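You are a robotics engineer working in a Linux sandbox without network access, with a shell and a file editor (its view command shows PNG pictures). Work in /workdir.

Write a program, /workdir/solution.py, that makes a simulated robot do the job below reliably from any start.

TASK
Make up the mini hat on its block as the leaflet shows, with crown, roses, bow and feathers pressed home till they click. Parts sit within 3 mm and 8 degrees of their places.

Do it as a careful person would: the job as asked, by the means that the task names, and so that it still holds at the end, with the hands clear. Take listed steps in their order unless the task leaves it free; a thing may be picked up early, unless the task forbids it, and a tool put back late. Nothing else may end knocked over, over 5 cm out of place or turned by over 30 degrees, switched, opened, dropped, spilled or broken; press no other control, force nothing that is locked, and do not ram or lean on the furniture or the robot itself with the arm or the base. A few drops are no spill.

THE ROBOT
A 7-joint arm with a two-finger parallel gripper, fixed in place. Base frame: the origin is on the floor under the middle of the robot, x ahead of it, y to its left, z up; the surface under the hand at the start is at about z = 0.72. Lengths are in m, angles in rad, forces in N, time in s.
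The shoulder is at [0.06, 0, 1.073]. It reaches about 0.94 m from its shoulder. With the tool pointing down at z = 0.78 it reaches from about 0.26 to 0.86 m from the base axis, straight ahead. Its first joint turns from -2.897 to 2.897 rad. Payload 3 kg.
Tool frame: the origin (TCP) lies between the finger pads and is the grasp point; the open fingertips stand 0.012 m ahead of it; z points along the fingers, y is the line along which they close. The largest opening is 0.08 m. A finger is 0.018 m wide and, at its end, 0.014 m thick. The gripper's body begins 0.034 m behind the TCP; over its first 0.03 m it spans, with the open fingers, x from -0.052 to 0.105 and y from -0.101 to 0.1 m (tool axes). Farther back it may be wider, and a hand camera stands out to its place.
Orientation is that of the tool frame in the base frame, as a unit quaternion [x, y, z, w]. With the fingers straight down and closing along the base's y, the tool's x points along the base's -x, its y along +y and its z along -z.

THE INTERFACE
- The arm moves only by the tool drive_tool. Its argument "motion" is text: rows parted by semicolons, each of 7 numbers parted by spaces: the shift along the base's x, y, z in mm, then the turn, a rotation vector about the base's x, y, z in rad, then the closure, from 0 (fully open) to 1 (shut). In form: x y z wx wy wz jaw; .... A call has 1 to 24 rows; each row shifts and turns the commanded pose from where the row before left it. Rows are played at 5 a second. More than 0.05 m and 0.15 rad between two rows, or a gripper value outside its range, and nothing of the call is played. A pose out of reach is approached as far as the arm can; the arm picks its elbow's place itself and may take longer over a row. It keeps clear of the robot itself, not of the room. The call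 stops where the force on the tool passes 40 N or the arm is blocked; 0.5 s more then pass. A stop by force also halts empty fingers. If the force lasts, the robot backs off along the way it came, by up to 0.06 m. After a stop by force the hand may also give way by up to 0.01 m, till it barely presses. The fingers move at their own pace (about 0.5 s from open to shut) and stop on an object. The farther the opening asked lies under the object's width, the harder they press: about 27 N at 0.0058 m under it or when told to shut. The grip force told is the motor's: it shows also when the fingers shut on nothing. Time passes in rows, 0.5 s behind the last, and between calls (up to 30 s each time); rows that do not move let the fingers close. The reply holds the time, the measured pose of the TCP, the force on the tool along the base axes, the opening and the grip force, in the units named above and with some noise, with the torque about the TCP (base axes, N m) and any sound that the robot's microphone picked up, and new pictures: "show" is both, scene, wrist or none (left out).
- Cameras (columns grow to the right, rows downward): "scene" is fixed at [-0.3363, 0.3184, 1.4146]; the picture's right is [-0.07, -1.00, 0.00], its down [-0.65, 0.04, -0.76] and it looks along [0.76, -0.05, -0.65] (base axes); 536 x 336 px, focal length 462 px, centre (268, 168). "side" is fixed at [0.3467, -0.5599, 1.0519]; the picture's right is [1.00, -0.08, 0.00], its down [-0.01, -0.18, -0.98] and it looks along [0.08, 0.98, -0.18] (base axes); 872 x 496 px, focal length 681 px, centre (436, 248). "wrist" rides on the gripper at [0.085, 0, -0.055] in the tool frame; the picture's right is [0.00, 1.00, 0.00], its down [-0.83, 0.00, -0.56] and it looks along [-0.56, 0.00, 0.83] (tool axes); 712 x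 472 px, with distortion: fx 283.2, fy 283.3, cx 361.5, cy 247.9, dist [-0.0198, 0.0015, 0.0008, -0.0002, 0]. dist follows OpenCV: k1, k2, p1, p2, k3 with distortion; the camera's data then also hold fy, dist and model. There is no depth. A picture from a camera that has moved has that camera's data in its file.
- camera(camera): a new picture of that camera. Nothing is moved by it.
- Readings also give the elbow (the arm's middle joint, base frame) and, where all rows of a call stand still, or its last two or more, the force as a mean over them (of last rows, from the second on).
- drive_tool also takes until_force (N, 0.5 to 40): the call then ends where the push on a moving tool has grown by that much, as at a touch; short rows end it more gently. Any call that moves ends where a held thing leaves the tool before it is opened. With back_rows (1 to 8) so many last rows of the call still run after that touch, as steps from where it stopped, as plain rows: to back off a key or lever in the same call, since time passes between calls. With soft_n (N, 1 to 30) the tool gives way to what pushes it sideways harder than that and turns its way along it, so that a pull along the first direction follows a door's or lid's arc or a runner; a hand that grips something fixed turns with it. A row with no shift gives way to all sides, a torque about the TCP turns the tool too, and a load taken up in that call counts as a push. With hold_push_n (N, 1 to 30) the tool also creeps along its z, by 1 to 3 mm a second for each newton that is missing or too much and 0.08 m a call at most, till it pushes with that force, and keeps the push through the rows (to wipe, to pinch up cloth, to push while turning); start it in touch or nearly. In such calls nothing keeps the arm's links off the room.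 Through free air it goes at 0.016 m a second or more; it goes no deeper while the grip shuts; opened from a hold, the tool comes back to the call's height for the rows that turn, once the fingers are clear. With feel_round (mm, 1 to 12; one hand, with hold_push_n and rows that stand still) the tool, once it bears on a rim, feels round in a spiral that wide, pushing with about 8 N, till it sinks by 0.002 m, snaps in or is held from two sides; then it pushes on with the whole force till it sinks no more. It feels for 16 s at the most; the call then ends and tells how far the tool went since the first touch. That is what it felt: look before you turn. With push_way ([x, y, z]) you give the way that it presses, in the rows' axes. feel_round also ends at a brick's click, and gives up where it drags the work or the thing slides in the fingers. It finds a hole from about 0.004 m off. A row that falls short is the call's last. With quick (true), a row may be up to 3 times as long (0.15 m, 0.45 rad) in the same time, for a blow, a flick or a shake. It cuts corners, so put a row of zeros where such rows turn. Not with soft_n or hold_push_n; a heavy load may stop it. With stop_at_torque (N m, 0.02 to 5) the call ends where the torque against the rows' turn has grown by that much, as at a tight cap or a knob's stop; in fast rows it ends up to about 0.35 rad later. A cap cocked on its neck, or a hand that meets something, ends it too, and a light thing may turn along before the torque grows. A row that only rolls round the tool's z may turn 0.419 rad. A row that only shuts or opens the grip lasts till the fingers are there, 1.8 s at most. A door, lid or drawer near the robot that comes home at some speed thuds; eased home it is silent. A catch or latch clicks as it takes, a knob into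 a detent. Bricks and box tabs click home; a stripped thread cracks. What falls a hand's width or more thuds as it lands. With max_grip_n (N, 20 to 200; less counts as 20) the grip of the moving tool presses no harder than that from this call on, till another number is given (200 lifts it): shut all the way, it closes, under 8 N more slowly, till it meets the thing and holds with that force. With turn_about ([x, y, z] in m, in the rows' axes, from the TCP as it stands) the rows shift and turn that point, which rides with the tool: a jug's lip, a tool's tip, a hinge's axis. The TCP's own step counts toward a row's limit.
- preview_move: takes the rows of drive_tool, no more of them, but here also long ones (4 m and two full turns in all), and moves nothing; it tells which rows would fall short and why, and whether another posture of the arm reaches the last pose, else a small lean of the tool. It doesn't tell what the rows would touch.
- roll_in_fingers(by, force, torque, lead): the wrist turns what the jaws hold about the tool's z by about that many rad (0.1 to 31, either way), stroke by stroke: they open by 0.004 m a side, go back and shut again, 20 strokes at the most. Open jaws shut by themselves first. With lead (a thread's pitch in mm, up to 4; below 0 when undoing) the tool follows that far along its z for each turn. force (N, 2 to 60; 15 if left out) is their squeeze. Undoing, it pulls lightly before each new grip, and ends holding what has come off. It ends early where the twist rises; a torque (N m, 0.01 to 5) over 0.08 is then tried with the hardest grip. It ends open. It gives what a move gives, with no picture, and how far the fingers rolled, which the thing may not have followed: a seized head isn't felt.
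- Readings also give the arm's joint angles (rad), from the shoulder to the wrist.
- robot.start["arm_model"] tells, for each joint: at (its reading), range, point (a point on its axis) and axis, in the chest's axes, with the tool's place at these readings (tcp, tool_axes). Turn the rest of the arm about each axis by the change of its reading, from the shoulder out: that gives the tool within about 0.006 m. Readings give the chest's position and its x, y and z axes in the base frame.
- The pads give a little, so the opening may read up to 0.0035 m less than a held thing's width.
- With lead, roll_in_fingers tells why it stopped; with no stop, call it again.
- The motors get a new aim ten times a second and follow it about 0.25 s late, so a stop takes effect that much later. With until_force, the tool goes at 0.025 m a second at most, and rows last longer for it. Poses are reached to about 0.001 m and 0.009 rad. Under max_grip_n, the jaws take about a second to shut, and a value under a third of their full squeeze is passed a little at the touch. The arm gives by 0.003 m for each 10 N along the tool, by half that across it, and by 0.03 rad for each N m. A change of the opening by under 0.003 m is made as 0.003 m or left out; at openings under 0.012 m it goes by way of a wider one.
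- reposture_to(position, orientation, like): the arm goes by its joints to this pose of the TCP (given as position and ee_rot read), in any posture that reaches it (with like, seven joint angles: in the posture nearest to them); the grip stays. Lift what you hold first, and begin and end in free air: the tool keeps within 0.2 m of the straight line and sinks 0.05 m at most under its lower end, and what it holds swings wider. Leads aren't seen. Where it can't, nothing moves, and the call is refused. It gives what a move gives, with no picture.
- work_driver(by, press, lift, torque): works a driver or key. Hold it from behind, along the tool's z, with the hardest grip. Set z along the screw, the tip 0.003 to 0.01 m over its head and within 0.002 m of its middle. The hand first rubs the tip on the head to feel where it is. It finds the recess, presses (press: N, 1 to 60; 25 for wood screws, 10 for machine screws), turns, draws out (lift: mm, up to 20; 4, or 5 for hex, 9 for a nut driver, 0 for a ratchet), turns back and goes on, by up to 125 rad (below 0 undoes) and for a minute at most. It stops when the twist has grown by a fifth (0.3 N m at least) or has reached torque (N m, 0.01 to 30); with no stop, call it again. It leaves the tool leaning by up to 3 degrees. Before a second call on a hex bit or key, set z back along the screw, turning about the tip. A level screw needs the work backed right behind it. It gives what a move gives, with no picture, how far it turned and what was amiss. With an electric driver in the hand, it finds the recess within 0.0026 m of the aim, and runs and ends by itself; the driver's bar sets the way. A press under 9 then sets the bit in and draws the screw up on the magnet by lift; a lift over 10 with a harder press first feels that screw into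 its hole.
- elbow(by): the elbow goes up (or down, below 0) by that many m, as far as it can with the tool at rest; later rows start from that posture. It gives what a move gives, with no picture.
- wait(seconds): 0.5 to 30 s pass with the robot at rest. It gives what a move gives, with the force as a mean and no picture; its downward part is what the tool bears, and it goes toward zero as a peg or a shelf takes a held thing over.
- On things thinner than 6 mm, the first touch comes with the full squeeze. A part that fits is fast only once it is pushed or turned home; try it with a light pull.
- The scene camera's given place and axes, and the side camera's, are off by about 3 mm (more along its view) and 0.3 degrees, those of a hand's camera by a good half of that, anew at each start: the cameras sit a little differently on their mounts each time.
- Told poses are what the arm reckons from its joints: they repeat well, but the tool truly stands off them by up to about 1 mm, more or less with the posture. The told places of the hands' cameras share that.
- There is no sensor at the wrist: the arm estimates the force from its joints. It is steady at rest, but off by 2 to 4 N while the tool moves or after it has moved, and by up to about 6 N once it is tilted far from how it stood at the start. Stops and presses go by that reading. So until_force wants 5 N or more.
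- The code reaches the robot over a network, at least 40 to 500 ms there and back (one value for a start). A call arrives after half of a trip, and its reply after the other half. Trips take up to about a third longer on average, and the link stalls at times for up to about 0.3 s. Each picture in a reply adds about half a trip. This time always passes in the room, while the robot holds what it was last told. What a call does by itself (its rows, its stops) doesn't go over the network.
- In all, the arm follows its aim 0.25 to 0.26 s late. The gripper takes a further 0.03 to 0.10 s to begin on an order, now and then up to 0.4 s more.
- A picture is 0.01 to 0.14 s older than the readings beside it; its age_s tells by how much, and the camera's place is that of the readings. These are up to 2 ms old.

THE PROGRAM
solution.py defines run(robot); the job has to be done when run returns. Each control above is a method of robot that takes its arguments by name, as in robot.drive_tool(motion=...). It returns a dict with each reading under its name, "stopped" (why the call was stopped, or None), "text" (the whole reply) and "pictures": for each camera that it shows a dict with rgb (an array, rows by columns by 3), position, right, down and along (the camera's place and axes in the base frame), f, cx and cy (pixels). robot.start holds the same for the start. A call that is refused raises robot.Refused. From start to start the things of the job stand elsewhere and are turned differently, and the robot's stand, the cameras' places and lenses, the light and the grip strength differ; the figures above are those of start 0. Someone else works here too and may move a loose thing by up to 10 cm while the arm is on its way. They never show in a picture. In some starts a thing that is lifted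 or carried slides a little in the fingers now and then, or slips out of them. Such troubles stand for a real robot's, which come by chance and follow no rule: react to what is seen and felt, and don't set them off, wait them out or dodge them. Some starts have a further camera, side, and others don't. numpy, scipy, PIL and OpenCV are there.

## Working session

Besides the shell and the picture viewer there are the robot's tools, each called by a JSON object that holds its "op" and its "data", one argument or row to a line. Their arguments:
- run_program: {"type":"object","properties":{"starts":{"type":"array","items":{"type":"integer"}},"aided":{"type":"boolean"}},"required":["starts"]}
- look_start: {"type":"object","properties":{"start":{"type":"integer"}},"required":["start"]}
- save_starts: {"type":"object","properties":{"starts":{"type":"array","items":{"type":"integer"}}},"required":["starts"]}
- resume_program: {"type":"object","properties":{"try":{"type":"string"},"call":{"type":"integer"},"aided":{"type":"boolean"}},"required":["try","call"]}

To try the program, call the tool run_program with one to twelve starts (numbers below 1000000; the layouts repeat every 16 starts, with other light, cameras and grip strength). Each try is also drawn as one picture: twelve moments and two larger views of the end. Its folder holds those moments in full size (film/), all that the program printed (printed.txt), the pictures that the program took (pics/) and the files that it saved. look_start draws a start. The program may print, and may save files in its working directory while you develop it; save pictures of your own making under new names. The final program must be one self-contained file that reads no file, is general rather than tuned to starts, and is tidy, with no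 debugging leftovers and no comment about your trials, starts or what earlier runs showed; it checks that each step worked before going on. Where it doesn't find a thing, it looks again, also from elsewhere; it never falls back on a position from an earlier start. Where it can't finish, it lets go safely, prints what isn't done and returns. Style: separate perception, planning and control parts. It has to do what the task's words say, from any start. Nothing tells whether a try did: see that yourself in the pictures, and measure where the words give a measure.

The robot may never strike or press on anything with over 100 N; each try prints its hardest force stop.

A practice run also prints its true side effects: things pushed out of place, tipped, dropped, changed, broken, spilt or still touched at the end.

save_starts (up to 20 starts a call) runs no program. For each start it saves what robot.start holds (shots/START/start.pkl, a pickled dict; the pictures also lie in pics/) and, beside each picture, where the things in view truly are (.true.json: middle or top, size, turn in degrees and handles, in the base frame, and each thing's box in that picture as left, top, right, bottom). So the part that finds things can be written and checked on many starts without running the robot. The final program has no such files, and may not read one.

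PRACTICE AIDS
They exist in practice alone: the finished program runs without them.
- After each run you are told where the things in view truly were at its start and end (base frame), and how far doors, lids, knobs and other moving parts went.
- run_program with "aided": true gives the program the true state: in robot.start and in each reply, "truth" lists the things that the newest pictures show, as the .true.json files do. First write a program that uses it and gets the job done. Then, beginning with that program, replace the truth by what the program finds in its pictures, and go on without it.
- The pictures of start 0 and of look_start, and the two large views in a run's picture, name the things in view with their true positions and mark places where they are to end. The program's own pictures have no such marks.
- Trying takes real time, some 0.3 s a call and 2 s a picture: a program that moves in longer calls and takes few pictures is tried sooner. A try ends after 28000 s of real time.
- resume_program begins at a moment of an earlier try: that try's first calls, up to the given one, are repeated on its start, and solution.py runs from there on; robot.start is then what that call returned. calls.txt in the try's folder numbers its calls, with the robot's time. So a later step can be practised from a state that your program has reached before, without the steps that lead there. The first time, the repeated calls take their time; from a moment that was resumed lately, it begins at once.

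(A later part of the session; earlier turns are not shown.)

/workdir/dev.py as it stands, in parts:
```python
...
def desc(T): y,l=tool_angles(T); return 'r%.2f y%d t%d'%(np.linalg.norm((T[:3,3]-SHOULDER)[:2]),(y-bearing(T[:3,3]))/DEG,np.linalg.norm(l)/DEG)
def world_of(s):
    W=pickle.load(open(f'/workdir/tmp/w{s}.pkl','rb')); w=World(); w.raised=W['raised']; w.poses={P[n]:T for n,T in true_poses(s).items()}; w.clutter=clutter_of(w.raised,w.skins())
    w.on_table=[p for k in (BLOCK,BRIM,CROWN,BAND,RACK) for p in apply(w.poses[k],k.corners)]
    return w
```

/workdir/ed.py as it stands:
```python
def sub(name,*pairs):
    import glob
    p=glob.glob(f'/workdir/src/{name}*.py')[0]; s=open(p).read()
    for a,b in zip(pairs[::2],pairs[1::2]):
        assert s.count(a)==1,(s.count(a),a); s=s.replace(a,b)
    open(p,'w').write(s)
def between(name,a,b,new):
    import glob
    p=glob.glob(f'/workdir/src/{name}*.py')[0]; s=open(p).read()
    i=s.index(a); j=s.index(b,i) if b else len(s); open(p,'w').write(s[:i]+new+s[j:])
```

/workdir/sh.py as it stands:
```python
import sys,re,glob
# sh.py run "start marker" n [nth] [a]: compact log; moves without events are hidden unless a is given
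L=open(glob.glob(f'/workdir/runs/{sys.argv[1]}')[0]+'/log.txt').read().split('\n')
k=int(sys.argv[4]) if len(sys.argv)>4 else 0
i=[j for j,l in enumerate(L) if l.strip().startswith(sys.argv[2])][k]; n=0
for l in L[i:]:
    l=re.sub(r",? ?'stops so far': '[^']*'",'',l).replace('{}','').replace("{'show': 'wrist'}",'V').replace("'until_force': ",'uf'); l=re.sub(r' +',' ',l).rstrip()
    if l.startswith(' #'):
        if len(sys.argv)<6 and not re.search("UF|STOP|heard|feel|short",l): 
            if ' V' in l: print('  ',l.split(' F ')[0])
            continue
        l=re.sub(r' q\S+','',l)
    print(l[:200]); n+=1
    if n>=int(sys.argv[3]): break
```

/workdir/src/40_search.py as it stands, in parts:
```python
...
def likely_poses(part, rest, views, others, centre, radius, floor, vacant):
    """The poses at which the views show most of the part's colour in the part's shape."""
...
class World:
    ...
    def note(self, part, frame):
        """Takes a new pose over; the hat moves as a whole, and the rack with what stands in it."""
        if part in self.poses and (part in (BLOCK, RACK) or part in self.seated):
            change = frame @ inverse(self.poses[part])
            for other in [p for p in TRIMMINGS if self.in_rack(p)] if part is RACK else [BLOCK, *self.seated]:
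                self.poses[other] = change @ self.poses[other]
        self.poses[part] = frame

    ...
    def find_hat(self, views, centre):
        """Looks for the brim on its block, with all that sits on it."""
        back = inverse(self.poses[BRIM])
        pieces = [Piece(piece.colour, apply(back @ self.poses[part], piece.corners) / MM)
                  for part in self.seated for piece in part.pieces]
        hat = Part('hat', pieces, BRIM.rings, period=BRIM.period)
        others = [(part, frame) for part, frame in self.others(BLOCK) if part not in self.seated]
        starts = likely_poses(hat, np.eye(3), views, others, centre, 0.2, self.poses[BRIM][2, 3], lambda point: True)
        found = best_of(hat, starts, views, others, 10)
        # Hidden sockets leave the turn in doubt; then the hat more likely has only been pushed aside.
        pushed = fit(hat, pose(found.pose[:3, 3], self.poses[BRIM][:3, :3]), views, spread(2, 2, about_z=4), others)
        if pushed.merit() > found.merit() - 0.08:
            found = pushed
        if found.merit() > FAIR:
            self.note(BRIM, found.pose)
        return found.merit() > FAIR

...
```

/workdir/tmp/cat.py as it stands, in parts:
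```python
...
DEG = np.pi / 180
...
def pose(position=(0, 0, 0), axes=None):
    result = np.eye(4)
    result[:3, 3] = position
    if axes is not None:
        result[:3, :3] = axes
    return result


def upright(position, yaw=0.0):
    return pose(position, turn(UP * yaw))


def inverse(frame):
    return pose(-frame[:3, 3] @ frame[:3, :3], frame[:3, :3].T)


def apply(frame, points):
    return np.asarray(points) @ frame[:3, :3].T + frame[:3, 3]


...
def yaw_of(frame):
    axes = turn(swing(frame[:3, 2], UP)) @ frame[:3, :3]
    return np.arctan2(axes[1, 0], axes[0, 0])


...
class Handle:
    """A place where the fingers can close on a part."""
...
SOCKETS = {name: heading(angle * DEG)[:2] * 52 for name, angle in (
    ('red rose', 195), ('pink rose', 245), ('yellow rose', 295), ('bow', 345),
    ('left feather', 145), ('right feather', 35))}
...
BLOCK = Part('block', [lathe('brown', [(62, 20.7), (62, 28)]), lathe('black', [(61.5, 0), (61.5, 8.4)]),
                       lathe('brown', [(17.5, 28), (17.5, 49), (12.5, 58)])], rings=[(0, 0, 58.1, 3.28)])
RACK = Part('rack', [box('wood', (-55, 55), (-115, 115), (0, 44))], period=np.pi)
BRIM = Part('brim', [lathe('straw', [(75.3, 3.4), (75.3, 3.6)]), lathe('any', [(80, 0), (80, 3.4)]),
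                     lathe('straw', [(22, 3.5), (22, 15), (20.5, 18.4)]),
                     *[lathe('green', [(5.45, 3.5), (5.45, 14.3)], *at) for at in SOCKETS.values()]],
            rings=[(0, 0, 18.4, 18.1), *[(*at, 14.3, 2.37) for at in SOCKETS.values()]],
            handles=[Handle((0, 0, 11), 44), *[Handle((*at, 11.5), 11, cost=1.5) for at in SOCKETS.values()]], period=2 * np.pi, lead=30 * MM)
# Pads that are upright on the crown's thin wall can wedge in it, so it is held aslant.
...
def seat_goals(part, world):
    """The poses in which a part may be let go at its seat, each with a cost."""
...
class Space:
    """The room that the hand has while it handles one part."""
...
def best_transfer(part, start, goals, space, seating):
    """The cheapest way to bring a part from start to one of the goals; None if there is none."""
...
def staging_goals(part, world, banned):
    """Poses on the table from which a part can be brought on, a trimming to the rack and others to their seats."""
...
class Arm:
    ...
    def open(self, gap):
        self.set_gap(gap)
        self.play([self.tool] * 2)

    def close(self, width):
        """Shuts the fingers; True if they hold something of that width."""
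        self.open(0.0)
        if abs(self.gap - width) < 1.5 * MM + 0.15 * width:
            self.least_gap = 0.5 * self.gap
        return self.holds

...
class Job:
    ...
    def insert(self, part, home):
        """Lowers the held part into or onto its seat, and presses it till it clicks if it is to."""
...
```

```bash
cd /workdir && cat tmp/o0 tmp/o1 | grep -v "yaw -\?[01]\.\|False"; python sh.py 045_start119 "INJECT crown" 62 | grep -v "^    #" | cut -c1-160
```

```text
043_start114 84 1 True [-0.1 -0.  -0. ] yaw 50.1 1.1s
043_start114 105 2 True [0.4 0.4 0. ] yaw 49.7 1.2s
043_start114 125 3 True [-0.  -0.4  0. ] yaw -49.8 1.6s
043_start114 146 4 True [0.2 0.4 0. ] yaw -50.6 3.2s
043_start114 168 4 True [-0.   0.5 -0. ] yaw 50.1 2.8s
043_start114 178 5 True [ 0.6 -0.3  0. ] yaw 55.3 1.8s
035_start55 107 1 True [-0.   0.6 -0. ] yaw 50.0 1.5s
035_start55 126 2 True [ 0.  -0.2 -0. ] yaw 49.9 1.3s
INJECT crown (0.06, 0.05)
> mount crown
> withdraw
 plan None (10.6s)
> stage crown
 plan None (0.0s)
 plan None (11.5s)
> find crown
 search crown [489.3 537.0 720.0 y0.0 t0.0] m0.78 (0.4s)
 find_again crown True [489.3 537.0 720.0 y0.0 t0.0] err(0.3 -0.0 0.0) true y-49 t0 (0.4s)
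!! crown: the hand has no way to take it
> mount crown
 plan crown cost 1.3 h[ 0. 0. 31.] grip [0. 0. 0.] at [489.3 537.0 751.0 y-36 l18] to [378.2 397.6 782.6 y90 l18] (0.3s)
> take crown
 confirm crown True [489.7 537.0 720.6 y0.0 t0.0] m0.75(s0.76 c0.98 n116) err(0.7 0.0 0.6) true y-49 t0 (0.1s)
 held crown m0.66(s0.70 c0.88 n91) d[ 0.2 0. -0.4] r[-0. 0.2 -0. ]; m0.66(s0.71 c0.87 n90) d[ 0.2 -0. -0.5] r[-0.1 0.4 -0.3]; err(0.9 0.1 0.3) true y-50 t0
> line_up crown
 held crown m0.63(s0.71 c0.79 n91) d[ 0.2 -0.1 -0.1] r[ 0.1 -0.3 -0. ]; m0.64(s0.73 c0.77 n91) d[ 0.2 -0.1 -0.1] r[ 0.3 -0.6 0.6]; err(1.0 -0.3 0.4) true y47 t0
 confirm brim True [378.7 397.8 748.0 y51.4 t0.2] m0.44(s0.56 c0.64 n408) err(0.7 -0.1 0.2) true y52 t0 (0.2s)
> insert crown
 #145 294s [379.0 398.1 784.2 y60 l18] F [0.5, -0.9, 2.3] g50.4 {uf7} UF
 #146 296s [378.8 397.8 782.9 y60 l18] F [0.3, -1.7, 1.9] g50.4 {uf8} UF {'heard': 'snap'}
> release
 confirm_seated crown True [379.0 397.6 752.5 y96.4 t0.2] off [0. 0. 0.8] m0.70(s0.70 c0.98 n116) err(1.0 -0.4 0.5) true y47 t0 (0.1s)
> mount band
> withdraw
 plan None (1.4s)
> stage band
 plan None (0.0s)
 plan band cost 4.9 h[0. 0. 7.] grip [ 5. -0. 8.] at [388.6 745.7 736.0 y-36 l18] to [280.4 591.0 736.0 y20 l18] (0.2s)
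> take band
 confirm band True [387.7 744.5 720.1 y0.0 t0.0] m0.72(s0.73 c0.99 n258) err(0.7 0.5 0.7) true y-93 t0 (0.1s)
 held band m0.60(s0.68 c0.79 n211) d[-0.4 -0.1 -0. ] r[-0.2 0.4 0.1]; m0.48(s0.54 c0.79 n212) d[-0.3 0. -0.6] r[-0.5 -0.5 0.6]; err(1.3 0.4 0.2) true y-93 t1
> set_down
> release
 confirm band True [279.8 588.4 720.0 y59.8 t0.2] m0.73(s0.73 c0.99 n257) err(0.8 0.4 0.6) true y-33 t0 (0.1s)
 plan band cost 1.3 h[0. 0. 7.] grip [0. 0. 8.] at [279.8 588.4 735.0 y80 l0] to [379.0 397.6 767.2 y0 l0] (0.7s)
> take band
 confirm band True [280.2 588.0 720.0 y59.8 t0.2] m0.77(s0.77 c0.99 n245) err(1.2 0.0 0.7) true y-33 t0 (0.1s)
 held band m0.63(s0.71 c0.78 n259) d[-0.8 -0. -0.5] r[-0.1 -0.1 -0.1]; m0.62(s0.71 c0.77 n254) d[-0.4 -0.1 -0.8] r[-0.3 0.1 -0. ]; err(0.7 0.1 -0.1) true y-33 t
> line_up band
 held band m0.55(s0.64 c0.75 n259) d[-0. -0. -0.] r[ 0. 0.1 -0.1]; m0.61(s0.72 c0.73 n261) d[ 0.3 -0. -0.9] r[-0.1 -0.8 -0.1]; err(0.7 0.2 -0.4) true y-132 t0
 confirm brim True [378.8 397.9 748.0 y51.1 t0.2] m0.44(s0.51 c0.75 n316) err(0.8 -0.1 0.2) true y51 t0 (0.3s)
> insert band
> release
 confirm_seated band True [378.1 398.5 751.5 y-39.1 t0.3] off [ 0. 0. -0.6] m0.58(s0.76 c0.59 n139) err(1.2 0.5 -0.9) true y-132 t0 (0.1s)
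INJECT rack (-0.05, 0.06)
> mount red rose
 plan red rose cost 0.5 h[ 0. 0. 11.] grip [0. 0. 6.] at [530.7 205.3 781.0 y-2 l0] to [357.0 351.1 779.6 y46 l0] (0.9s)
> take red rose
 confirm red rose False [536.9 206.4 764.0 y-23.9 t0.0] m0.06(s0.22 c0.08 n55) err(-13.1 -18.6 0.0) true y-24 t0 (0.1s)
> find red rose
 confirm rack False [531.1 303.1 720.0 y-22.7 t0.0] m0.06(s0.12 c0.24 n226) err(-57.9 63.1 0.0) true y-24 t0 (0.3s)
 search rack [590.2 240.3 720.0 y156.1 t0.0] m0.67 (2.1s)
 find_again rack True [590.2 240.3 720.0 y156.1 t0.0] err(1.2 0.3 0.0) true y-24 t0 (2.1s)
 search red rose [549.7 224.7 764.0 y156.1 t0.0] m0.45 (0.6s)
 find_again red rose True [549.7 224.7 764.0 y156.1 t0.0] err(-0.3 -0.3 0.0) true y-24 t0 (18.3s)
 plan red rose cost 2.2 h[ 0. 0. 11.] grip [0. 0. 8.] at [549.7 224.7 783.0 y-109 l0] to [357.0 351.1 781.6 y16 l0] (14.6s)
> take red rose
 confirm red rose True [550.9 224.4 764.0 y156.1 t0.0] m0.26(s0.39 c0.44 n55) err(0.8 -0.6 0.0) true y-24 t0 (0.1s)
 held red rose m0.07(s0.16 c0.18 n72) d[ 0.2 -0. 17.1] r[0.1 1.3 0. ]; m0.09(s0.22 c0.17 n71) d[-0.2 0.1 19.1] r[-0. -0.2 0.2]; err(1.2 -0.4 -0.3) true y-24 t3
> line_up red rose
```

```bash
cd /workdir && python sh.py 045_start124 "INJECT crown" 60 | grep -v "^    #" | cut -c1-160
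```

```text
INJECT crown (0.06, 0.05)
> mount crown
 plan crown cost 1.3 h[ 0. 0. 31.] grip [0. 0. 0.] at [435.8 661.2 751.0 y-0 l18] to [466.9 464.5 782.4 y91 l17] (0.2s)
> take crown
 confirm crown False [427.5 661.9 720.0 y0.0 t0.0] m0.02(s0.08 c0.05 n116) err(52.5 51.9 -0.0) true y63 t0 (0.1s)
> find crown
 search crown [375.8 610.1 720.0 y0.0 t0.0] m0.86 (0.5s)
 find_again crown True [375.8 610.1 720.0 y0.0 t0.0] err(0.8 0.1 0.0) true y63 t0 (0.5s)
> withdraw
 plan crown cost 1.3 h[ 0. 0. 31.] grip [0. 0. 0.] at [375.8 610.1 751.0 y27 l18] to [466.9 464.5 782.4 y91 l17] (0.3s)
> take crown
 confirm crown True [375.0 610.6 720.0 y0.0 t0.0] m0.86(s0.87 c0.98 n115) err(0.0 0.6 0.0) true y63 t0 (0.1s)
 held crown m0.65(s0.71 c0.84 n88) d[-0.2 -0.1 -0.5] r[ 0.1 0.1 -0.1]; m0.74(s0.81 c0.84 n89) d[ 0. 0. -0.9] r[ 0.4 -0.2 0.1]; err(-0.2 1.4 -0.8) true y63 t0
> line_up crown
 held crown m0.80(s0.85 c0.88 n89) d[ 0.4 0. -0.5] r[ 0.1 -0.4 -0.1]; m0.80(s0.86 c0.87 n89) d[ 0.5 0.1 -0.5] r[ 0.4 -0.5 0.1]; err(-0.5 0.7 -0.5) true y112 t1
 confirm brim False [465.5 465.4 747.9 y17.1 t0.6] m0.21(s0.31 c0.47 n371) err(-1.5 5.5 -17.9) true y19 t17 (0.3s)
> set_down
> release
> find brim
 find_again brim False (3.3s)
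 find_again brim False (4.7s)
 find_again brim True [738.7 178.6 747.9 y20.2 t0.6] err(271.7 -281.3 -17.9) true y19 t17 (2.8s)
!! crown: the hat has been moved
> mount crown
 plan crown cost 4.5 h[ 0. 0. 31.] grip [-5. -0. 8.] at [377.2 602.0 754.9 y43 l37] to [733.1 172.4 786.1 y36 l37] (11.6s)
> take crown
 confirm crown True [376.0 610.3 720.1 y-0.0 t0.2] m0.76(s0.83 c0.84 n113) err(-0.0 0.4 0.1) true y62 t0 (0.1s)
 #154 288s [378.1 602.3 773.6 y43 l37] F [1.2, -2.1, 0.8] g65.3 {uf7} UF
!! crown: the fingers met something on the way down
> mount crown
> withdraw
 plan crown cost 4.5 h[ 0. 0. 31.] grip [-5. 0. 8.] at [380.2 603.1 754.8 y58 l37] to [733.1 172.4 786.1 y36 l37] (12.7s)
> take crown
 confirm crown True [375.9 610.0 720.0 y-0.0 t0.2] m0.66(s0.76 c0.75 n113) err(-0.1 0.0 0.0) true y62 t0 (0.1s)
 #164 314s [379.7 603.3 769.1 y58 l36] F [2.6, -1.2, 1.1] g65.3 {uf7} UF
!! crown: the fingers met something on the way down
> mount crown
 plan crown cost 4.5 h[ 0. 0. 31.] grip [-5. -0. 8.] at [381.9 604.1 754.7 y73 l37] to [733.1 172.4 786.1 y36 l37] (10.2s)
> take crown
 confirm crown True [376.0 609.9 720.0 y-0.0 t0.2] m0.84(s0.85 c0.96 n113) err(0.0 -0.0 0.0) true y62 t0 (0.1s)
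 #171 332s [381.7 605.3 769.1 y73 l36] F [0.2, -1.0, 0.5] g65.3 {uf7} UF
!! crown: the fingers met something on the way down
> mount crown
 plan crown cost 4.5 h[ 0. 0. 31.] grip [-5. 0. 8.] at [383.3 605.8 754.7 y88 l37] to [733.1 172.4 786.1 y36 l37] (12.8s)
> take crown
 confirm crown True [376.1 609.8 719.9 y-0.0 t0.2] m0.83(s0.85 c0.95 n113) err(0.1 -0.1 -0.1) true y62 t0 (0.1s)
 #178 353s [384.3 606.2 768.0 y88 l36] F [1.8, -1.4, 3.1] g65.3 {uf7} UF
!! crown: the fingers met something on the way down
> mount crown
 plan crown cost 4.6 h[ 0. 0. 31.] grip [-5. 0. 8.] at [384.2 607.8 754.6 y103 l37] to [733.1 172.4 786.1 y36 l37] (14.2s)
> take crown
 confirm crown True [376.2 609.9 720.0 y-0.0 t0.2] m0.73(s0.84 c0.75 n113) err(0.2 -0.1 0.0) true y62 t0 (0.1s)
 held crown m0.91(s0.92 c0.97 n66) d[-0.1 -0. -0.2] r[ 0.1 0.1 -0.2]; m0.91(s0.92 c0.97 n66) d[-0.1 -0. -0.2] r[ 0.3 -0. 0. ]; err(0.3 -0.3 -0.7) true y62 t0
> line_up crown
 #192 390s [733.6 171.5 852.6 y51 l38] F [0.9, -2.2, 3.4] g50.0 STOP stopped in row 8: the force on the tool passed its limit at 44 N (the readings are from aft
!! crown: the hand was stopped on its way
> set_down
> release
> find crown
 search crown [374.6 612.1 720.0 y0.0 t0.0] m0.84 (0.5s)
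```

```bash
cd /workdir && python sh.py 045_start124 "> mount brim" 52 0 a | cut -c1-170
```

```text
> mount brim
 plan brim cost 4.3 h[-22. -47. 12.] grip [ 0. -0. 8.] at [527.2 675.1 739.3 y-2 l12] to [476.5 413.0 767.3 y49 l12] (0.8s)
> take brim
 #61 118s [527.6 675.2 912.6 y-3 l12] F [1.6, -0.5, 1.0] g24.5
 #62 120s [528.0 675.1 789.3 y-2 l12] F [2.3, -2.0, 1.3] g24.5
 #63 120s [527.7 675.0 789.0 y-2 l12] F [2.1, -2.2, 1.0] g24.5 V
 confirm brim True [555.8 720.4 719.9 y-7.2 t0.0] m0.70(s0.82 c0.74 n352) err(-0.2 1.4 0.1) true y-8 t0 (0.2s)
 #64 121s [526.6 675.2 779.6 y-2 l12] F [1.7, -1.1, -0.1] g24.5
 #65 124s [527.3 674.9 742.9 y-2 l12] F [1.7, -0.9, 0.1] g24.5 {uf7}
 #66 126s [527.2 675.4 738.3 y-2 l12] F [2.6, -1.2, -1.0] g24.5 {uf7}
 #67 127s [527.5 675.3 739.1 y-2 l12] F [2.8, -1.4, -1.0] g8.8
 #68 128s [526.4 674.9 769.0 y-3 l12] F [1.6, -0.6, 0.0] g8.8
 #69 129s [526.5 675.1 769.2 y-3 l12] F [1.6, -0.5, 0.1] g8.8 V
 held brim m0.65(s0.78 c0.69 n208) d[ 0.5 -0. 0.3] r[ 0.2 0.6 -0. ]; m0.65(s0.79 c0.68 n208) d[ 0.3 -0. 0.6] r[ 0.2 0.6 -0. ]; err(-1.5 0.9 -0.1) true y-8 t0
> line_up brim
 #70 130s [525.8 675.1 852.4 y-3 l12] F [0.7, -0.3, 0.9] g8.8
 #71 133s [470.3 450.8 852.9 y32 l13] F [2.0, -2.2, -0.3] g8.8
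 #72 134s [470.5 451.2 812.3 y31 l13] F [1.0, -2.2, 0.3] g8.8
 #73 135s [470.4 451.0 812.2 y31 l13] F [1.2, -2.6, 0.1] g8.8 V
 held brim m0.33(s0.50 c0.42 n204) d[-0.6 0.1 -0.2] r[-0.1 0.7 -0.1]; m0.63(s0.76 c0.68 n209) d[-0.1 0. 0.2] r[-0.1 4.5 -0.1]; err(0.2 0.5 -0.3) true y19 t4
 confirm block True [468.3 466.9 719.9 y0.0 t0.0] m0.57(s0.59 c0.92 n104) err(0.3 1.9 -0.1) true y-92 t0 (0.1s)
> insert brim
 #74 137s [460.6 413.9 802.9 y33 l17] F [1.4, -1.7, 0.4] g8.8
 #75 139s [463.4 413.2 788.8 y33 l17] F [0.7, -1.3, 0.3] g8.8 {uf7} UF
 #76 141s [462.1 413.0 780.0 y33 l17] F [1.0, -1.7, -0.2] g8.8 {uf9} UF
 #77 142s [462.3 413.7 773.9 y33 l17] F [2.2, -2.3, 1.0] g8.8 {uf12} UF
 #78 157s [462.2 408.1 769.1 y35 l17] F [1.0, -0.6, -0.1] g8.8 {'hold_push_n': 15, 'feel_round': 4, 'push_way': [0, 0, -1]} STOP stopped in row 3: it sank and bears again
> release
 #79 159s [463.6 407.6 769.1 y36 l17] F [0.6, -0.8, -0.2] g17.0
 #80 161s [463.0 407.6 819.3 y35 l17] F [1.5, -0.9, 1.2] g17.0
 #81 162s [463.1 407.7 819.1 y36 l17] F [1.6, -0.9, 1.1] g17.0 V
 confirm_seated brim True [467.1 464.2 748.1 y20.2 t0.6] off [0. 0. 0.2] m0.32(s0.44 c0.55 n320) err(0.1 4.3 -17.7) true y19 t17 (0.2s)
INJECT crown (0.06, 0.05)
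> mount crown
 plan crown cost 1.3 h[ 0. 0. 31.] grip [0. 0. 0.] at [435.8 661.2 751.0 y-0 l18] to [466.9 464.5 782.4 y91 l17] (0.2s)
> take crown
 #83 164s [435.7 660.6 819.2 y-0 l18] F [-0.1, -0.2, 1.0] g65.3
 #84 165s [436.5 661.6 801.5 y-1 l18] F [0.1, -1.8, 0.1] g65.3
 #85 166s [436.2 661.3 801.1 y-1 l18] F [0.1, -1.8, -0.8] g65.3 V
 confirm crown False [427.5 661.9 720.0 y0.0 t0.0] m0.02(s0.08 c0.05 n116) err(52.5 51.9 -0.0) true y63 t0 (0.1s)
> find crown
 #87 168s [435.8 660.9 911.8 y-1 l18] F [0.9, -1.5, 0.1] g65.3
 #88 169s [401.4 600.4 913.9 y-0 l0] F [0.9, -1.6, 0.2] g65.3
 #89 170s [401.6 600.5 914.1 y-0 l0] F [1.1, -1.4, 0.3] g65.3 V
 #91 173s [481.0 607.7 914.3 y76 l0] F [-0.7, 0.0, 0.5] g65.3
 #92 174s [481.9 608.3 912.6 y75 l0] F [-1.0, -0.6, 0.7] g65.3
 #93 174s [481.9 608.3 912.6 y75 l0] F [-1.0, -0.6, 0.7] g65.3 V
 #95 179s [366.4 672.3 912.8 y-75 l0] F [2.0, -2.0, -1.1] g65.3
 #96 180s [366.4 672.4 912.8 y-75 l0] F [2.1, -1.9, -1.2] g65.3 V
 search crown [375.8 610.1 720.0 y0.0 t0.0] m0.86 (0.5s)
 find_again crown True [375.8 610.1 720.0 y0.0 t0.0] err(0.8 0.1 0.0) true y63 t0 (0.5s)
> withdraw
```

```bash
cd /workdir && python sh.py 045_start125 "INJECT brim" 26 0 | grep -v "^    #" | cut -c1-160; echo ......; python sh.py 045_start125 "INJECT brim" 42 1 a | cut -c1-160
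```

```text
INJECT brim (0.07, -0.04)
> mount pink rose
 plan pink rose cost 0.7 h[ 0. 0. 11.] grip [0. 0. 8.] at [626.6 189.2 783.0 y48 l0] to [606.2 243.4 781.3 y116 l0] (2.7s)
> take pink rose
 confirm pink rose True [626.1 187.7 764.0 y-39.0 t0.0] m0.62(s0.66 c0.88 n55) err(-1.9 -0.3 0.0) true y-39 t0 (0.1s)
 held pink rose m0.60(s0.68 c0.77 n57) d[-0.1 0. -0.1] r[ 0.1 -0. 0. ]; m0.74(s0.85 c0.76 n57) d[ 0. -0.1 -0.2] r[ 2.3 -0. 0. ]; err(-1.7 -0.3 -0.4) true y-39 t
> line_up pink rose
 held pink rose m0.62(s0.67 c0.86 n57) d[0.2 0.1 0. ] r[ 0. -0. 0.]; m0.69(s0.74 c0.89 n56) d[0.1 0. 0. ] r[ 1.4 -1. -0. ]; err(-0.9 -0.3 0.4) true y36 t3
 confirm brim False [586.8 299.1 748.2 y32.2 t0.2] m0.02(s0.15 c0.02 n229) err(58.8 -35.9 0.4) true y35 t0 (0.2s)
> set_down
 #208 384s [626.3 187.2 791.3 y48 l0] F [-0.5, 1.8, 2.5] g25.5 {uf5} UF
 find_hole [-0. -0.7 -0. ] (0.0s)
 #209 385s [626.3 187.6 791.0 y48 l0] F [-1.0, 0.9, 0.8] g25.5 {uf6} UF
> release
> find brim
 find_again brim True [526.5 335.3 748.1 y35.7 t0.2] err(-1.5 0.3 0.3) true y35 t0 (1.9s)
!! pink rose: the hat has been moved
> mount pink rose
> withdraw
 plan pink rose cost 0.2 h[ 0. 0. 11.] grip [0. 0. 0.] at [626.0 187.4 783.5 y33 l0] to [536.0 284.2 773.3 y95 l0] (0.5s)
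> take pink rose
 confirm pink rose True [624.3 179.3 772.4 y-38.7 t0.3] m0.26(s0.39 c0.44 n59) err(-3.6 -8.7 8.4) true y-38 t0 (0.1s)
 #232 422s [625.7 186.8 784.8 y33 l1] F [0.2, 2.2, -1.3] g26.0 {uf5} UF
 held pink rose m0.25(s0.41 c0.36 n66) d[ 0.1 -0.2 0.8] r[ 0.3 1.8 -0.1]; m0.55(s0.74 c0.56 n64) d[-0. 0. 7.4] r[0.3 1.8 0.1]; err(-1.8 -0.9 0.5) true y-38 t0
!! pink rose: it has slid in the fingers
> set_down
......
INJECT brim (-0.03, -0.07)
> mount right feather
> withdraw
 #361 609s [476.7 338.1 963.8 y-4 l1] F [1.2, 2.1, 1.3] g13.6
 #362 611s [477.0 338.4 963.4 y-4 l1] F [1.1, 1.0, -1.3] g13.6 reposture_to
 plan right feather cost 0.3 h[ 3. 0. 52.] grip [0. 0. 0.] at [751.7 242.8 816.0 y-60 l0] to [515.8 316.8 814.5 y1 l0] (0.0s)
> take right feather
 #364 614s [751.5 242.1 964.7 y-60 l0] F [0.9, 0.0, 0.8] g16.7
 #365 615s [752.0 242.0 865.0 y-60 l0] F [0.8, 1.0, 1.6] g16.7
 #366 616s [751.8 242.1 865.2 y-60 l0] F [1.6, 0.8, 1.6] g16.7 V
 confirm right feather True [749.0 243.8 764.0 y-42.9 t0.0] m0.46(s0.55 c0.68 n118) err(-0.7 0.8 0.1) true y-39 t0 (0.1s)
 #367 617s [751.2 242.4 856.3 y-62 l0] F [1.3, -0.6, -0.4] g16.7
 #368 620s [751.1 242.3 819.5 y-62 l0] F [-0.1, 0.7, -0.3] g16.7 {uf7}
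 #369 622s [751.0 241.8 816.3 y-62 l0] F [0.5, 0.8, -0.2] g16.7 {uf7}
 #370 623s [751.0 241.9 816.4 y-62 l0] F [0.5, 0.9, -0.2] g2.6
 #371 625s [751.2 241.6 826.2 y-62 l0] F [0.5, 1.7, -0.6] g2.6 {uf5}
 #372 626s [750.1 241.8 845.8 y-62 l0] F [0.8, 1.0, -1.5] g2.6
 #373 627s [750.2 242.1 845.8 y-62 l0] F [1.0, 1.1, -1.4] g2.6 V
 held right feather m0.63(s0.70 c0.81 n146) d[-0.1 0.2 -0. ] r[ 0.1 -0. -0.7]; m0.52(s0.58 c0.81 n151) d[-0. 0.1 -0. ] r[ 0.5 -0.3 -0.1]; err(-0.8 1.4 -0.1) tru
> line_up right feather
 #374 628s [750.2 241.9 865.9 y-62 l0] F [0.3, 1.4, 0.6] g2.6
 #375 631s [516.6 316.3 866.2 y-0 l0] F [2.7, 0.7, -1.6] g2.6
 #376 632s [516.0 316.7 845.0 y-0 l0] F [-1.5, -1.8, 12.7] g2.6
 #377 633s [515.4 317.3 833.4 y-0 l0] F [1.0, -1.5, 0.6] g2.6
 #378 634s [516.6 317.1 841.5 y-0 l1] F [1.2, 1.4, 0.6] g2.6
 #379 634s [516.3 317.2 841.0 y-0 l1] F [1.2, 1.5, 0.5] g2.6 V
 held right feather m0.53(s0.66 c0.63 n150) d[0.1 0. 0. ] r[ 0. 0.1 -0.3]; m0.48(s0.59 c0.66 n147) d[ 0. -0. 0.3] r[ 0.9 6. -0.5]; err(-0.6 1.5 0.1) true y35 t7
 confirm brim False [493.5 260.4 748.0 y34.4 t0.2] m0.06(s0.19 c0.11 n173) err(-35.5 -76.6 0.2) true y34 t0 (0.3s)
> set_down
 #380 636s [516.8 316.2 860.8 y-0 l1] F [0.1, 0.5, 0.6] g2.6
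 #381 639s [750.5 242.5 861.9 y-63 l0] F [2.2, -1.3, 1.3] g2.6
 #382 640s [750.7 240.8 840.5 y-63 l0] F [0.7, 2.3, 3.5] g2.6
 #383 641s [751.2 241.7 830.9 y-63 l0] F [0.7, -0.5, 1.6] g2.6 {uf5}
 #384 644s [751.4 241.6 824.3 y-63 l0] F [0.6, 1.2, 1.1] g2.6 {uf5} UF
 find_hole [ 0.4 -0.1 -0. ] (0.0s)
 #385 645s [751.6 241.0 824.4 y-63 l0] F [0.5, 1.0, 1.0] g2.6 {uf6} UF
> release
 #386 646s [751.6 242.1 824.4 y-63 l0] F [0.0, 0.3, 0.0] g13.6
 #387 648s [750.5 242.2 874.0 y-63 l0] F [0.8, -0.4, 0.5] g13.6
> find brim
 #389 649s [750.7 241.7 926.5 y-63 l0] F [0.8, 1.4, 0.8] g13.6
 #390 652s [437.0 229.8 928.0 y0 l0] F [2.8, 0.3, 0.6] g13.6
```

```bash
cd /workdir && cat runs/045_start126/printed.txt | head -30;  python sh.py 045_start126 "INJECT rack" 400 0 | grep -v "^    #\|held\|^> \(release\|withdraw\|insert\|take\|line_up\)" | cut -c1-140 | head -90
```

```text
crown: the hand has no way to take it
red rose: the hand has no way to take it
red rose: the hand has no way to take it
pink rose: the hat has been moved
left feather: it did not click
left feather: it did not click
left feather: it did not click
left feather: it does not go home
left feather: it slipped out of the fingers
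left feather: its tip did not find the hole
left feather: its tip did not find the hole
Traceback (most recent call last):
  File "solution.py", line 1820, in run
    try: _run(_Robot(robot))
         ~~~~^^^^^^^^^^^^^^^
  File "solution.py", line 1738, in run
    job.work()
    ~~~~~~~~^^
  File "solution.py", line 1426, in work
    self.attempt(self.mount, part)
    ~~~~~~~~~~~~^^^^^^^^^^^^^^^^^^
  File "solution.py", line 1434, in attempt
    return step(part)
  File "solution.py", line 1837, in _mount1
    return _mount0(s, part)
  File "solution.py", line 1783, in g
INJECT rack (-0.05, 0.06)
> mount red rose
 plan red rose cost 0.5 h[ 0. 0. 11.] grip [0. 0. 6.] at [597.3 153.7 781.0 y-19 l0] to [532.8 351.0 779.4 y14 l0] (1.7s)
 confirm red rose False [590.6 159.2 764.0 y-47.7 t0.0] m0.00(s0.20 c0.00 n59) err(-16.4 21.1 0.0) true y-48 t0 (0.1s)
> find red rose
 confirm rack False [636.2 239.9 720.0 y-47.4 t0.0] m0.13(s0.20 c0.39 n221) err(-57.8 63.9 0.0) true y-48 t0 (0.3s)
 search rack [693.7 177.0 720.0 y132.4 t0.0] m0.77 (1.7s)
 find_again rack True [693.7 177.0 720.0 y132.4 t0.0] err(-0.3 1.0 0.0) true y-48 t0 (1.7s)
 search red rose [651.1 179.0 764.0 y132.4 t0.0] m0.45 (0.5s)
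 find_again red rose True [653.7 99.7 770.5 y-135.6 t52.0] err(3.9 3.9 4.5) true y-48 t0 (15.6s)
 plan None (5.4s)
> stage red rose
 plan None (7.0s)
 plan None (7.3s)
> find red rose
 confirm rack True [693.3 177.1 720.0 y132.3 t0.0] m0.75(s0.82 c0.84 n231) err(-0.7 1.1 0.0) true y-48 t0 (0.2s)
 search red rose [650.8 179.1 764.0 y132.3 t0.0] m0.43 (0.6s)
 find_again red rose True [653.7 99.1 770.5 y-148.4 t52.0] err(3.4 4.0 4.5) true y-48 t0 (9.5s)
!! red rose: the hand has no way to take it
> mount red rose
 plan red rose cost 5.9 h[ 0. 0. 11.] grip [ 4. -0. 8.] at [643.3 94.3 785.9 y37 l46] to [527.9 349.2 780.8 y164 l6] (4.1s)
 confirm red rose False [656.6 99.6 770.6 y-147.8 t52.0] m0.26(s0.37 c0.48 n57) err(6.3 4.5 4.6) true y-48 t0 (0.1s)
> find red rose
 confirm rack True [693.4 177.0 720.0 y132.3 t0.0] m0.78(s0.84 c0.86 n231) err(-0.6 1.0 0.0) true y-48 t0 (0.2s)
 search red rose [651.6 179.1 764.0 y132.3 t0.0] m0.39 (0.6s)
 find_again red rose True [653.1 100.2 770.5 y-135.8 t52.0] err(3.3 4.4 4.5) true y-48 t0 (11.0s)
 plan red rose cost 4.6 h[ 0. 0. 11.] grip [ 4. -0. 8.] at [644.0 93.2 785.9 y49 l46] to [527.9 349.2 780.8 y164 l6] (3.4s)
 confirm red rose True [655.6 101.4 770.5 y-135.5 t52.0] m0.27(s0.37 c0.54 n60) err(5.7 5.7 4.5) true y-48 t0 (0.1s)
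 plan None (5.4s)
> stage red rose
 plan None (6.8s)
 plan None (8.5s)
> find red rose
 confirm rack True [693.6 176.9 720.0 y132.3 t0.0] m0.77(s0.83 c0.87 n231) err(-0.4 0.9 0.0) true y-48 t0 (0.3s)
 search red rose [651.8 179.2 764.0 y132.3 t0.0] m0.45 (0.8s)
 find_again red rose True [655.1 91.7 770.5 y165.4 t52.0] err(4.3 -0.3 4.5) true y-48 t0 (12.5s)
!! red rose: the hand has no way to take it
> mount red rose
 plan None (8.3s)
> stage red rose
 plan None (9.0s)
 plan red rose cost 6.0 h[ 0. 0. 11.] grip [0. 0. 8.] at [651.5 92.6 783.6 y-23 l38] to [341.6 503.9 739.6 y59 l38] (10.1s)
 confirm red rose True [655.1 91.3 770.5 y166.0 t52.0] m0.68(s0.69 c0.99 n31) err(4.3 -0.7 4.6) true y-48 t0 (0.1s)
> set_down
 #213 486s [343.0 503.3 747.8 y60 l38] F [-0.7, -2.4, -0.5] g26.2 {uf6} UF
> find red rose
 search red rose [0.0 0.0 0.0 y0.0 t0.0] m0.00 (0.3s)
 find_again red rose True [344.6 500.8 729.0 y0.0 t0.0] err(-0.3 0.8 0.0) true y86 t0 (5.9s)
 plan red rose cost 0.2 h[ 0. 0. 11.] grip [0. 0. 0.] at [344.6 500.8 740.0 y-30 l0] to [532.8 351.0 773.4 y-1 l0] (0.3s)
 confirm red rose False [342.5 510.8 729.0 y0.0 t0.0] m0.00(s0.03 c0.00 n59) err(104.5 -3.2 0.0) true y103 t180 (0.1s)
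> find red rose
 search red rose [0.0 0.0 0.0 y0.0 t0.0] m0.00 (0.3s)
 find_again red rose True [237.8 514.1 739.0 y180.0 t180.0] err(-0.3 0.1 0.0) true y103 t180 (11.5s)
 plan None (0.0s)
> stage red rose
 plan None (0.1s)
 plan red rose cost 35.1 h[ 0. 0. 11.] grip [-5. 0. 8.] at [240.2 514.1 736.8 y-71 l45] to [349.0 491.2 738.7 y60 l30] (0.2s)
 confirm red rose True [238.3 514.0 739.0 y180.0 t180.0] m0.85(s0.86 c0.99 n75) err(0.3 0.0 0.0) true y103 t180 (0.1s)
> set_down
> find red rose
 search red rose [0.0 0.0 0.0 y0.0 t0.0] m0.00 (0.3s)
 find_again red rose True [355.2 482.5 733.7 y117.9 t90.0] err(-0.1 -0.1 0.7) true y-150 t79 (7.4s)
 plan red rose cost 4.3 h[ 0. 0. 11.] grip [-0. 0. 8.] at [347.1 497.9 738.5 y58 l53] to [528.0 350.6 779.7 y-31 l37] (0.1s)
 confirm red rose True [355.6 483.5 733.7 y119.4 t90.0] m0.43(s0.50 c0.74 n69) err(0.1 0.8 0.6) true y-150 t79 (0.1s)
 confirm brim True [581.8 368.8 748.0 y5.2 t0.1] m0.51(s0.64 c0.62 n271) err(0.8 -0.2 0.2) true y5 t0 (0.2s)
 #287 630s [528.7 351.4 789.4 y-32 l37] F [-0.3, -3.1, -1.5] g25.7 {uf5} UF
 #290 634s [529.7 350.6 789.4 y-31 l37] F [0.6, -3.6, -0.3] g25.7 {uf5} UF
 #293 638s [528.2 349.7 788.9 y-32 l37] F [-0.8, -2.9, -0.2] g25.7 {uf5} UF
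 find_hole [-2.7 -0. -0. ] (0.0s)
 #297 643s [526.6 350.5 782.8 y-31 l37] F [-1.0, -4.6, -0.5] g25.7 {uf7} UF
 #298 644s [527.0 350.6 781.7 y-31 l37] F [-0.6, -6.2, 0.5] g25.7 {uf8} UF
 #299 646s [527.1 350.6 781.5 y-32 l37] F [-0.9, -5.2, 2.0] g25.7 {uf15} UF
 #300 648s [527.1 350.8 781.2 y-32 l37] F [-0.1, -3.0, 4.0] g25.7 {uf22} UF
 #301 650s [527.2 350.8 778.2 y-32 l37] F [-1.0, -3.2, 2.7] g25.7 {uf30} UF {'heard': 'snap'}
 confirm_seated red rose True [533.4 351.2 761.5 y4.8 t0.5] off [ 0.4 0.4 -0.8] m0.61(s0.68 c0.80 n62) err(1.4 0.2 -0.5) true y79 t0 (0.2s)
INJECT brim (0.07, -0.04)
> mount pink rose
 plan pink rose cost 1.0 h[ 0. 0. 11.] grip [0. 0. 8.] at [736.1 174.9 783.0 y43 l0] to [634.2 279.9 781.4 y-96 l0] (5.4s)
 confirm pink rose False [742.0 181.9 764.0 y132.3 t0.0] m0.00(s0.11 c0.00 n54) err(90.0 3.9 0.0) true y-48 t0 (0.1s)
> find pink rose
 confirm rack True [693.3 176.8 720.0 y132.3 t0.0] m0.82(s0.86 c0.91 n250) err(-0.7 0.8 0.0) true y-48 t0 (0.2s)
 search pink rose [650.7 178.8 764.0 y132.3 t0.0] m0.59 (0.4s)
 find_again pink rose True [650.7 178.8 764.0 y132.3 t0.0] err(-1.4 0.8 -0.0) true y-48 t0 (0.5s)
 plan pink rose cost 1.5 h[ 0. 0. 11.] grip [0. 0. 8.] at [650.7 178.8 783.0 y190 l0] to [634.2 279.9 781.4 y54 l0] (3.8s)
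 confirm pink rose True [650.7 179.5 764.0 y132.3 t0.0] m0.54(s0.60 c0.80 n56) err(-1.3 1.5 -0.0) true y-48 t0 (0.1s)
 confirm brim False [651.3 321.6 748.0 y7.1 t0.1] m0.04(s0.16 c0.05 n272) err(70.3 -46.3 0.2) true y3 t0 (0.2s)
> set_down
 #346 730s [651.0 179.6 789.6 y191 l1] F [-2.6, 0.0, 1.1] g25.9 {uf5} UF
 find_hole [-0.7 0.2 -0. ] (0.0s)
 #347 731s [651.1 179.4 789.6 y191 l1] F [-1.6, -0.6, 0.3] g25.9 {uf6} UF
```

```bash
cd /workdir && python sh.py 045_start126 "> mount left feather" 100 0 | grep -v "^    #\|^> \(release\|withdraw\|insert\|take\|line_up\)" | cut -c1-170 | head -60; grep -n "pin" runs/045_start126/log.txt | cut -c1-150 | head
```

```text
> mount left feather
 plan left feather cost 0.5 h[ 3. 0. 52.] grip [0. 0. 0.] at [790.6 246.5 816.0 y102 l0] to [539.9 396.8 813.9 y144 l0] (0.0s)
 confirm left feather False [790.1 254.1 764.0 y-59.5 t0.0] m0.32(s0.36 c0.80 n98) err(-5.2 5.8 -0.8) true y-44 t7 (0.1s)
> find left feather
 confirm rack True [727.6 176.1 720.0 y-58.6 t0.0] m0.86(s0.89 c0.95 n238) err(-0.4 1.1 0.0) true y-59 t0 (0.3s)
 search left feather [791.0 248.0 764.0 y-30.1 t0.0] m0.38 (4.1s)
 find_again left feather True [791.0 248.0 764.0 y-30.1 t0.0] err(-1.7 2.4 -0.9) true y-44 t7 (18.2s)
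 plan left feather cost 0.6 h[ 3. 0. 52.] grip [0. 0. 0.] at [793.6 246.5 816.0 y-49 l0] to [539.9 396.8 813.9 y-36 l0] (0.1s)
 confirm left feather True [792.0 248.9 764.0 y-39.2 t0.0] m0.40(s0.45 c0.79 n106) err(-1.4 2.3 -0.8) true y-44 t7 (0.1s)
 held left feather m0.31(s0.50 c0.39 n151) d[-0.1 0.2 27.7] r[-0.5 -0.1 -0.6]; m0.25(s0.45 c0.32 n138) d[-0.2 0.3 34.7] r[-0.4 -4.6 -0.6]; err(-1.4 1.7 -0.6) true y-34 t6
 held left feather m0.29(s0.51 c0.33 n150) d[-0.1 -0.1 27.8] r[-0.1 -5.5 -0.3]; m0.20(s0.45 c0.21 n142) d[-0.1 -0.1 34.7] r[ 0.2 -0.3 -1. ]; err(-1.7 1.1 -0.6) true y3 t6
 confirm brim True [581.0 369.2 747.7 y4.5 t0.1] m0.58(s0.68 c0.73 n176) err(0.1 1.2 -0.1) true y4 t0 (0.1s)
 #507 1001s [539.6 396.1 820.4 y-36 l0] F [0.0, -1.0, -1.1] g2.7 {uf5} UF
 #510 1004s [537.1 396.5 821.8 y-36 l0] F [-0.7, -0.2, 0.7] g2.7 {uf5} UF
 #513 1008s [537.7 394.7 821.5 y-36 l0] F [-2.0, -0.2, 2.1] g2.7 {uf5} UF
 #516 1012s [538.3 396.1 821.5 y-36 l0] F [-3.0, 1.4, 0.3] g2.7 {uf5} UF
 find_hole [ 1.4 -1.1 -0. ] (0.1s)
 #521 1018s [539.8 395.1 813.7 y-36 l0] F [-1.9, -1.0, 4.5] g2.7 {uf8} UF
 #522 1020s [540.2 395.5 813.7 y-36 l0] F [-1.0, 0.8, 2.7] g2.7 {uf15} UF
 #523 1022s [540.7 395.7 813.2 y-36 l0] F [-2.0, 0.7, 3.3] g2.7 {uf22} UF
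!! left feather: it did not click
 held left feather m0.29(s0.50 c0.34 n150) d[-0.2 -0.2 27.5] r[-0. -7.2 -0.1]; m0.17(s0.45 c0.14 n142) d[-0.2 -0.2 35.5] r[ 0.3 4.2 -1.3]; err(-1.7 1.1 -1.1) true y4 t6
 confirm brim True [583.2 368.6 747.7 y2.0 t0.1] m0.42(s0.59 c0.51 n176) err(2.2 0.6 -0.1) true y-12 t0 (0.2s)
 find_hole [ 0.2 0.2 -0. ] (0.0s)
 #535 1038s [539.2 397.0 810.8 y-37 l1] F [-0.8, -0.4, 0.9] g2.7 {uf8} UF
 #536 1040s [539.2 397.3 810.7 y-37 l1] F [-1.1, -0.7, 1.6] g2.7 {uf15} UF
 #537 1042s [541.1 397.9 809.8 y-37 l1] F [-3.2, 1.1, 2.7] g2.7 {uf22} UF
!! left feather: it did not click
 held left feather m0.31(s0.53 c0.33 n146) d[-0.2 0. 27.9] r[-0.2 -2.9 0.4]; m0.19(s0.45 c0.18 n130) d[-0.2 -0.2 35.3] r[ 1.1 1.4 -0. ]; err(0.7 1.5 -2.7) true y2 t15
 confirm brim True [581.9 368.5 747.7 y3.5 t0.1] m0.43(s0.58 c0.54 n175) err(2.0 0.5 -0.1) true y-11 t0 (0.2s)
 find_hole [ 0.2 0. -0. ] (0.0s)
 #549 1059s [539.6 397.4 806.7 y-36 l0] F [-2.6, -1.0, 2.0] g2.7 {uf15} UF
!! left feather: it did not click
!! left feather: it does not go home
> set_down
 find_hole [ 0.4 -0.4 -0. ] (0.0s)
> find left feather
 confirm rack True [727.6 176.2 720.0 y-58.5 t0.0] m0.84(s0.89 c0.90 n237) err(-0.4 1.2 0.0) true y-59 t0 (0.2s)
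 search left feather [740.8 219.4 764.0 y136.3 t0.0] m0.07 (2.7s)
 find_again left feather True [770.4 277.1 770.2 y-114.7 t94.0] err(-0.8 1.8 -1.2) true y-114 t97 (27.3s)
> mount left feather
 plan None (0.0s)
> stage left feather
 plan None (0.1s)
 plan left feather cost 9.2 h[ 0. -2. 11.] grip [0. 0. 8.] at [781.0 272.2 779.4 y-45 l4] to [373.9 439.9 735.4 y66 l4] (0.1s)
 confirm left feather True [772.1 275.4 770.3 y-115.1 t94.0] m0.56(s0.60 c0.89 n100) err(0.7 -0.1 -1.2) true y-114 t97 (0.1s)
 held left feather m0.57(s0.62 c0.85 n57) d[-1.5 -0. -0.5] r[ 0. -0. -0.4]; m0.53(s0.59 c0.83 n56) d[ 0. -0.2 -1.6] r[0.3 2.9 0.6]; err(1.5 -1.0 -1.1) true y-114 t97
> set_down
 #585 1144s [374.4 438.3 760.1 y66 l4] F [-0.7, -0.1, -1.9] g0.0 STOP stopped in row 5: the held thing left the tool; the commanded pose is now the measured one
!! left feather: it slipped out of the fingers
> find left feather
 search left feather [635.0 155.0 764.0 y1.3 t0.0] m0.00 (3.3s)
 find_again left feather True [382.6 426.2 726.2 y30.8 t94.0] err(0.9 0.0 -1.2) true y30 t94 (19.2s)
> mount left feather
 plan None (0.0s)
> stage left feather
 plan left feather cost 6.3 h[ 0. -2. 11.] grip [-4. 0. 8.] at [375.3 438.4 736.1 y67 l49] to [666.5 92.8 781.5 y81 l45] (0.8s)
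 confirm left feather True [382.5 425.6 726.2 y31.0 t94.0] m0.48(s0.53 c0.83 n108) err(0.8 -0.5 -1.2) true y30 t94 (0.1s)
 held left feather m0.31(s0.39 c0.61 n79) d[-52.7 -0. 46.1] r[ 1.8 -0.4 -1.9]; m0.31(s0.39 c0.62 n79) d[-58. 0. 50.7] r[ 2.1 0.6 -2. ]; err(0.8 0.3 -2.1) true y32 t94
> set_down
57:  search pink rose [651.2 178.6 764.0 y-47.7 t0.0] m0.74 (1.5s)
60:  search pin [817.7 180.2 727.7 y84.8 t81.5] m0.80 (3.5s)
403:> mount pink rose
410:  plan pink rose cost 1.0 h[ 0.  0. 11.] grip [0. 0. 8.] at [736.1 174.9 783.0 y43 l0] to [634.2 279.9 781.4 y-96 l0] (5.4s)
411:> take pink rose
415:  confirm pink rose False [742.0 181.9 764.0 y132.3 t0.0] m0.00(s0.11 c0.00 n54) err(90.0 3.9 0.0) true y-48 t0 (0.1s)
416:> find pink rose
428:  search pink rose [650.7 178.8 764.0 y132.3 t0.0] m0.59 (0.4s)
429:  find_again pink rose True [650.7 178.8 764.0 y132.3 t0.0] err(-1.4 0.8 -0.0) true y-48 t0 (0.5s)
430:  plan pink rose cost 1.5 h[ 0.  0. 11.] grip [0. 0. 8.] at [650.7 178.8 783.0 y190 l0] to [634.2 279.9 781.4 y54 l0] (3.8s)
```

```bash
cd /workdir && python - <<'E'
from ed import *
sub('10',"*[Handle((*at, 11.5), 11, cost=1.5) for at in SOCKETS.values()]]","*[Handle((*at, 11.5), 11, cost=1.5, seats=False) for at in SOCKETS.values()]]")
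sub('40','''        if part in self.poses and (part in (BLOCK, RACK) or part in self.seated):
            change =''','''        if part in self.poses and (part in (BLOCK, RACK) or part in self.seated):
            if part is RACK and frame[:3, 0] @ self.poses[RACK][:3, 0] < 0:
                frame = frame @ upright((0, 0, 0), np.pi)   # it looks the same both ways round
            change =''',
'''        starts = likely_poses(hat, np.eye(3), views, others, centre, 0.2, self.poses[BRIM][2, 3], lambda point: True)
''','''        before = self.poses[BRIM]
        starts = likely_poses(hat, np.eye(3), views, others, centre, 0.2, before[2, 3],
                              lambda point: np.linalg.norm(point - before[:3, 3]) < 0.15)
''',
"pose(found.pose[:3, 3], self.poses[BRIM][:3, :3])","pose(found.pose[:3, 3], before[:3, :3])",
"        back = inverse(self.poses[BRIM])\n","        before = self.poses[BRIM]\n",
"apply(back @ self.poses[part], piece.corners)","apply(inverse(before) @ self.poses[part], piece.corners)",
'''        before = self.poses[BRIM]
        starts =''','''        starts =''')
sub('60',"""        self.open(0.0)
        if abs""","""        self.open(0.0)
        self.clicked = False
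        if abs""")
E
sed -n '/def find_hat/,/def find_again/p' src/40_search.py; cat > tmp/l12.py <<'E'
import sys; sys.path.insert(0,'/workdir')
from dev import *
for s in range(16):
    w=world_of(s); t=time.time()
    tr=best_transfer(BRIM,w.poses[BRIM],seat_goals(BRIM,w),Space(w,BRIM),True)
    if tr: print(s,'direct %.1f'%tr.cost,desc(w.poses[BRIM]@tr.grip),desc(tr.goal@tr.grip),'%.1fs'%(time.time()-t)); continue
    tr=best_transfer(BRIM,w.poses[BRIM],staging_goals(BRIM,w,[]),Space(w,BRIM),False)
    print(s,'stage',tr and (tr.cost,tr.handle.middle,desc(w.poses[BRIM]@tr.grip),desc(tr.goal@tr.grip),w.poses[BRIM][:2,3],tr.goal[:2,3],yaw_of(tr.goal)/DEG),'%.1fs'%(time.time()-t))
E
python tmp/l12.py
```

```text
    def find_hat(self, views, centre):
        """Looks for the brim on its block, with all that sits on it."""
        before = self.poses[BRIM]
        pieces = [Piece(piece.colour, apply(inverse(before) @ self.poses[part], piece.corners) / MM)
                  for part in self.seated for piece in part.pieces]
        hat = Part('hat', pieces, BRIM.rings, period=BRIM.period)
        others = [(part, frame) for part, frame in self.others(BLOCK) if part not in self.seated]
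        starts = likely_poses(hat, np.eye(3), views, others, centre, 0.2, before[2, 3],
                              lambda point: np.linalg.norm(point - before[:3, 3]) < 0.15)
        found = best_of(hat, starts, views, others, 10)
        # Hidden sockets leave the turn in doubt; then the hat more likely has only been pushed aside.
        pushed = fit(hat, pose(found.pose[:3, 3], before[:3, :3]), views, spread(2, 2, about_z=4), others)
        if pushed.merit() > found.merit() - 0.08:
            found = pushed
        if found.merit() > FAIR:
            self.note(BRIM, found.pose)
        return found.merit() > FAIR

    def find_again(self, part, views, centre):
0 direct 1.2 r0.41 y-45 t0 r0.38 y119 t0 0.2s
1 direct 0.7 r0.54 y-9 t0 r0.56 y0 t0 0.3s
2 direct 0.7 r0.62 y129 t0 r0.53 y0 t0 0.4s
3 direct 0.7 r0.49 y81 t0 r0.48 y0 t0 0.3s
4 direct 0.7 r0.56 y9 t0 r0.54 y150 t0 0.4s
5 direct 0.8 r0.43 y-8 t0 r0.47 y74 t0 0.3s
6 direct 0.8 r0.54 y21 t0 r0.40 y15 t0 0.4s
7 direct 0.7 r0.58 y-20 t0 r0.51 y0 t0 0.3s
8 direct 0.7 r0.45 y-39 t0 r0.48 y0 t0 0.5s
9 direct 0.7 r0.64 y47 t0 r0.65 y134 t0 0.5s
10 direct 0.8 r0.53 y-26 t0 r0.40 y15 t0 0.4s
11 direct 0.8 r0.55 y-10 t0 r0.50 y105 t0 0.3s
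12 stage (np.float64(6.0134896646364995), array([-0.02, -0.05,  0.01]), 'r0.82 y-2 t12', 'r0.74 y-24 t12', array([0.56, 0.72]), array([0.53, 0.64]), np.float64(-30.00000000000003)) 9.7s
13 direct 0.7 r0.57 y68 t0 r0.58 y0 t0 0.4s
14 direct 0.8 r0.55 y4 t0 r0.64 y74 t0 0.3s
15 direct 0.8 r0.50 y134 t0 r0.48 y-15 t0 0.2s
```

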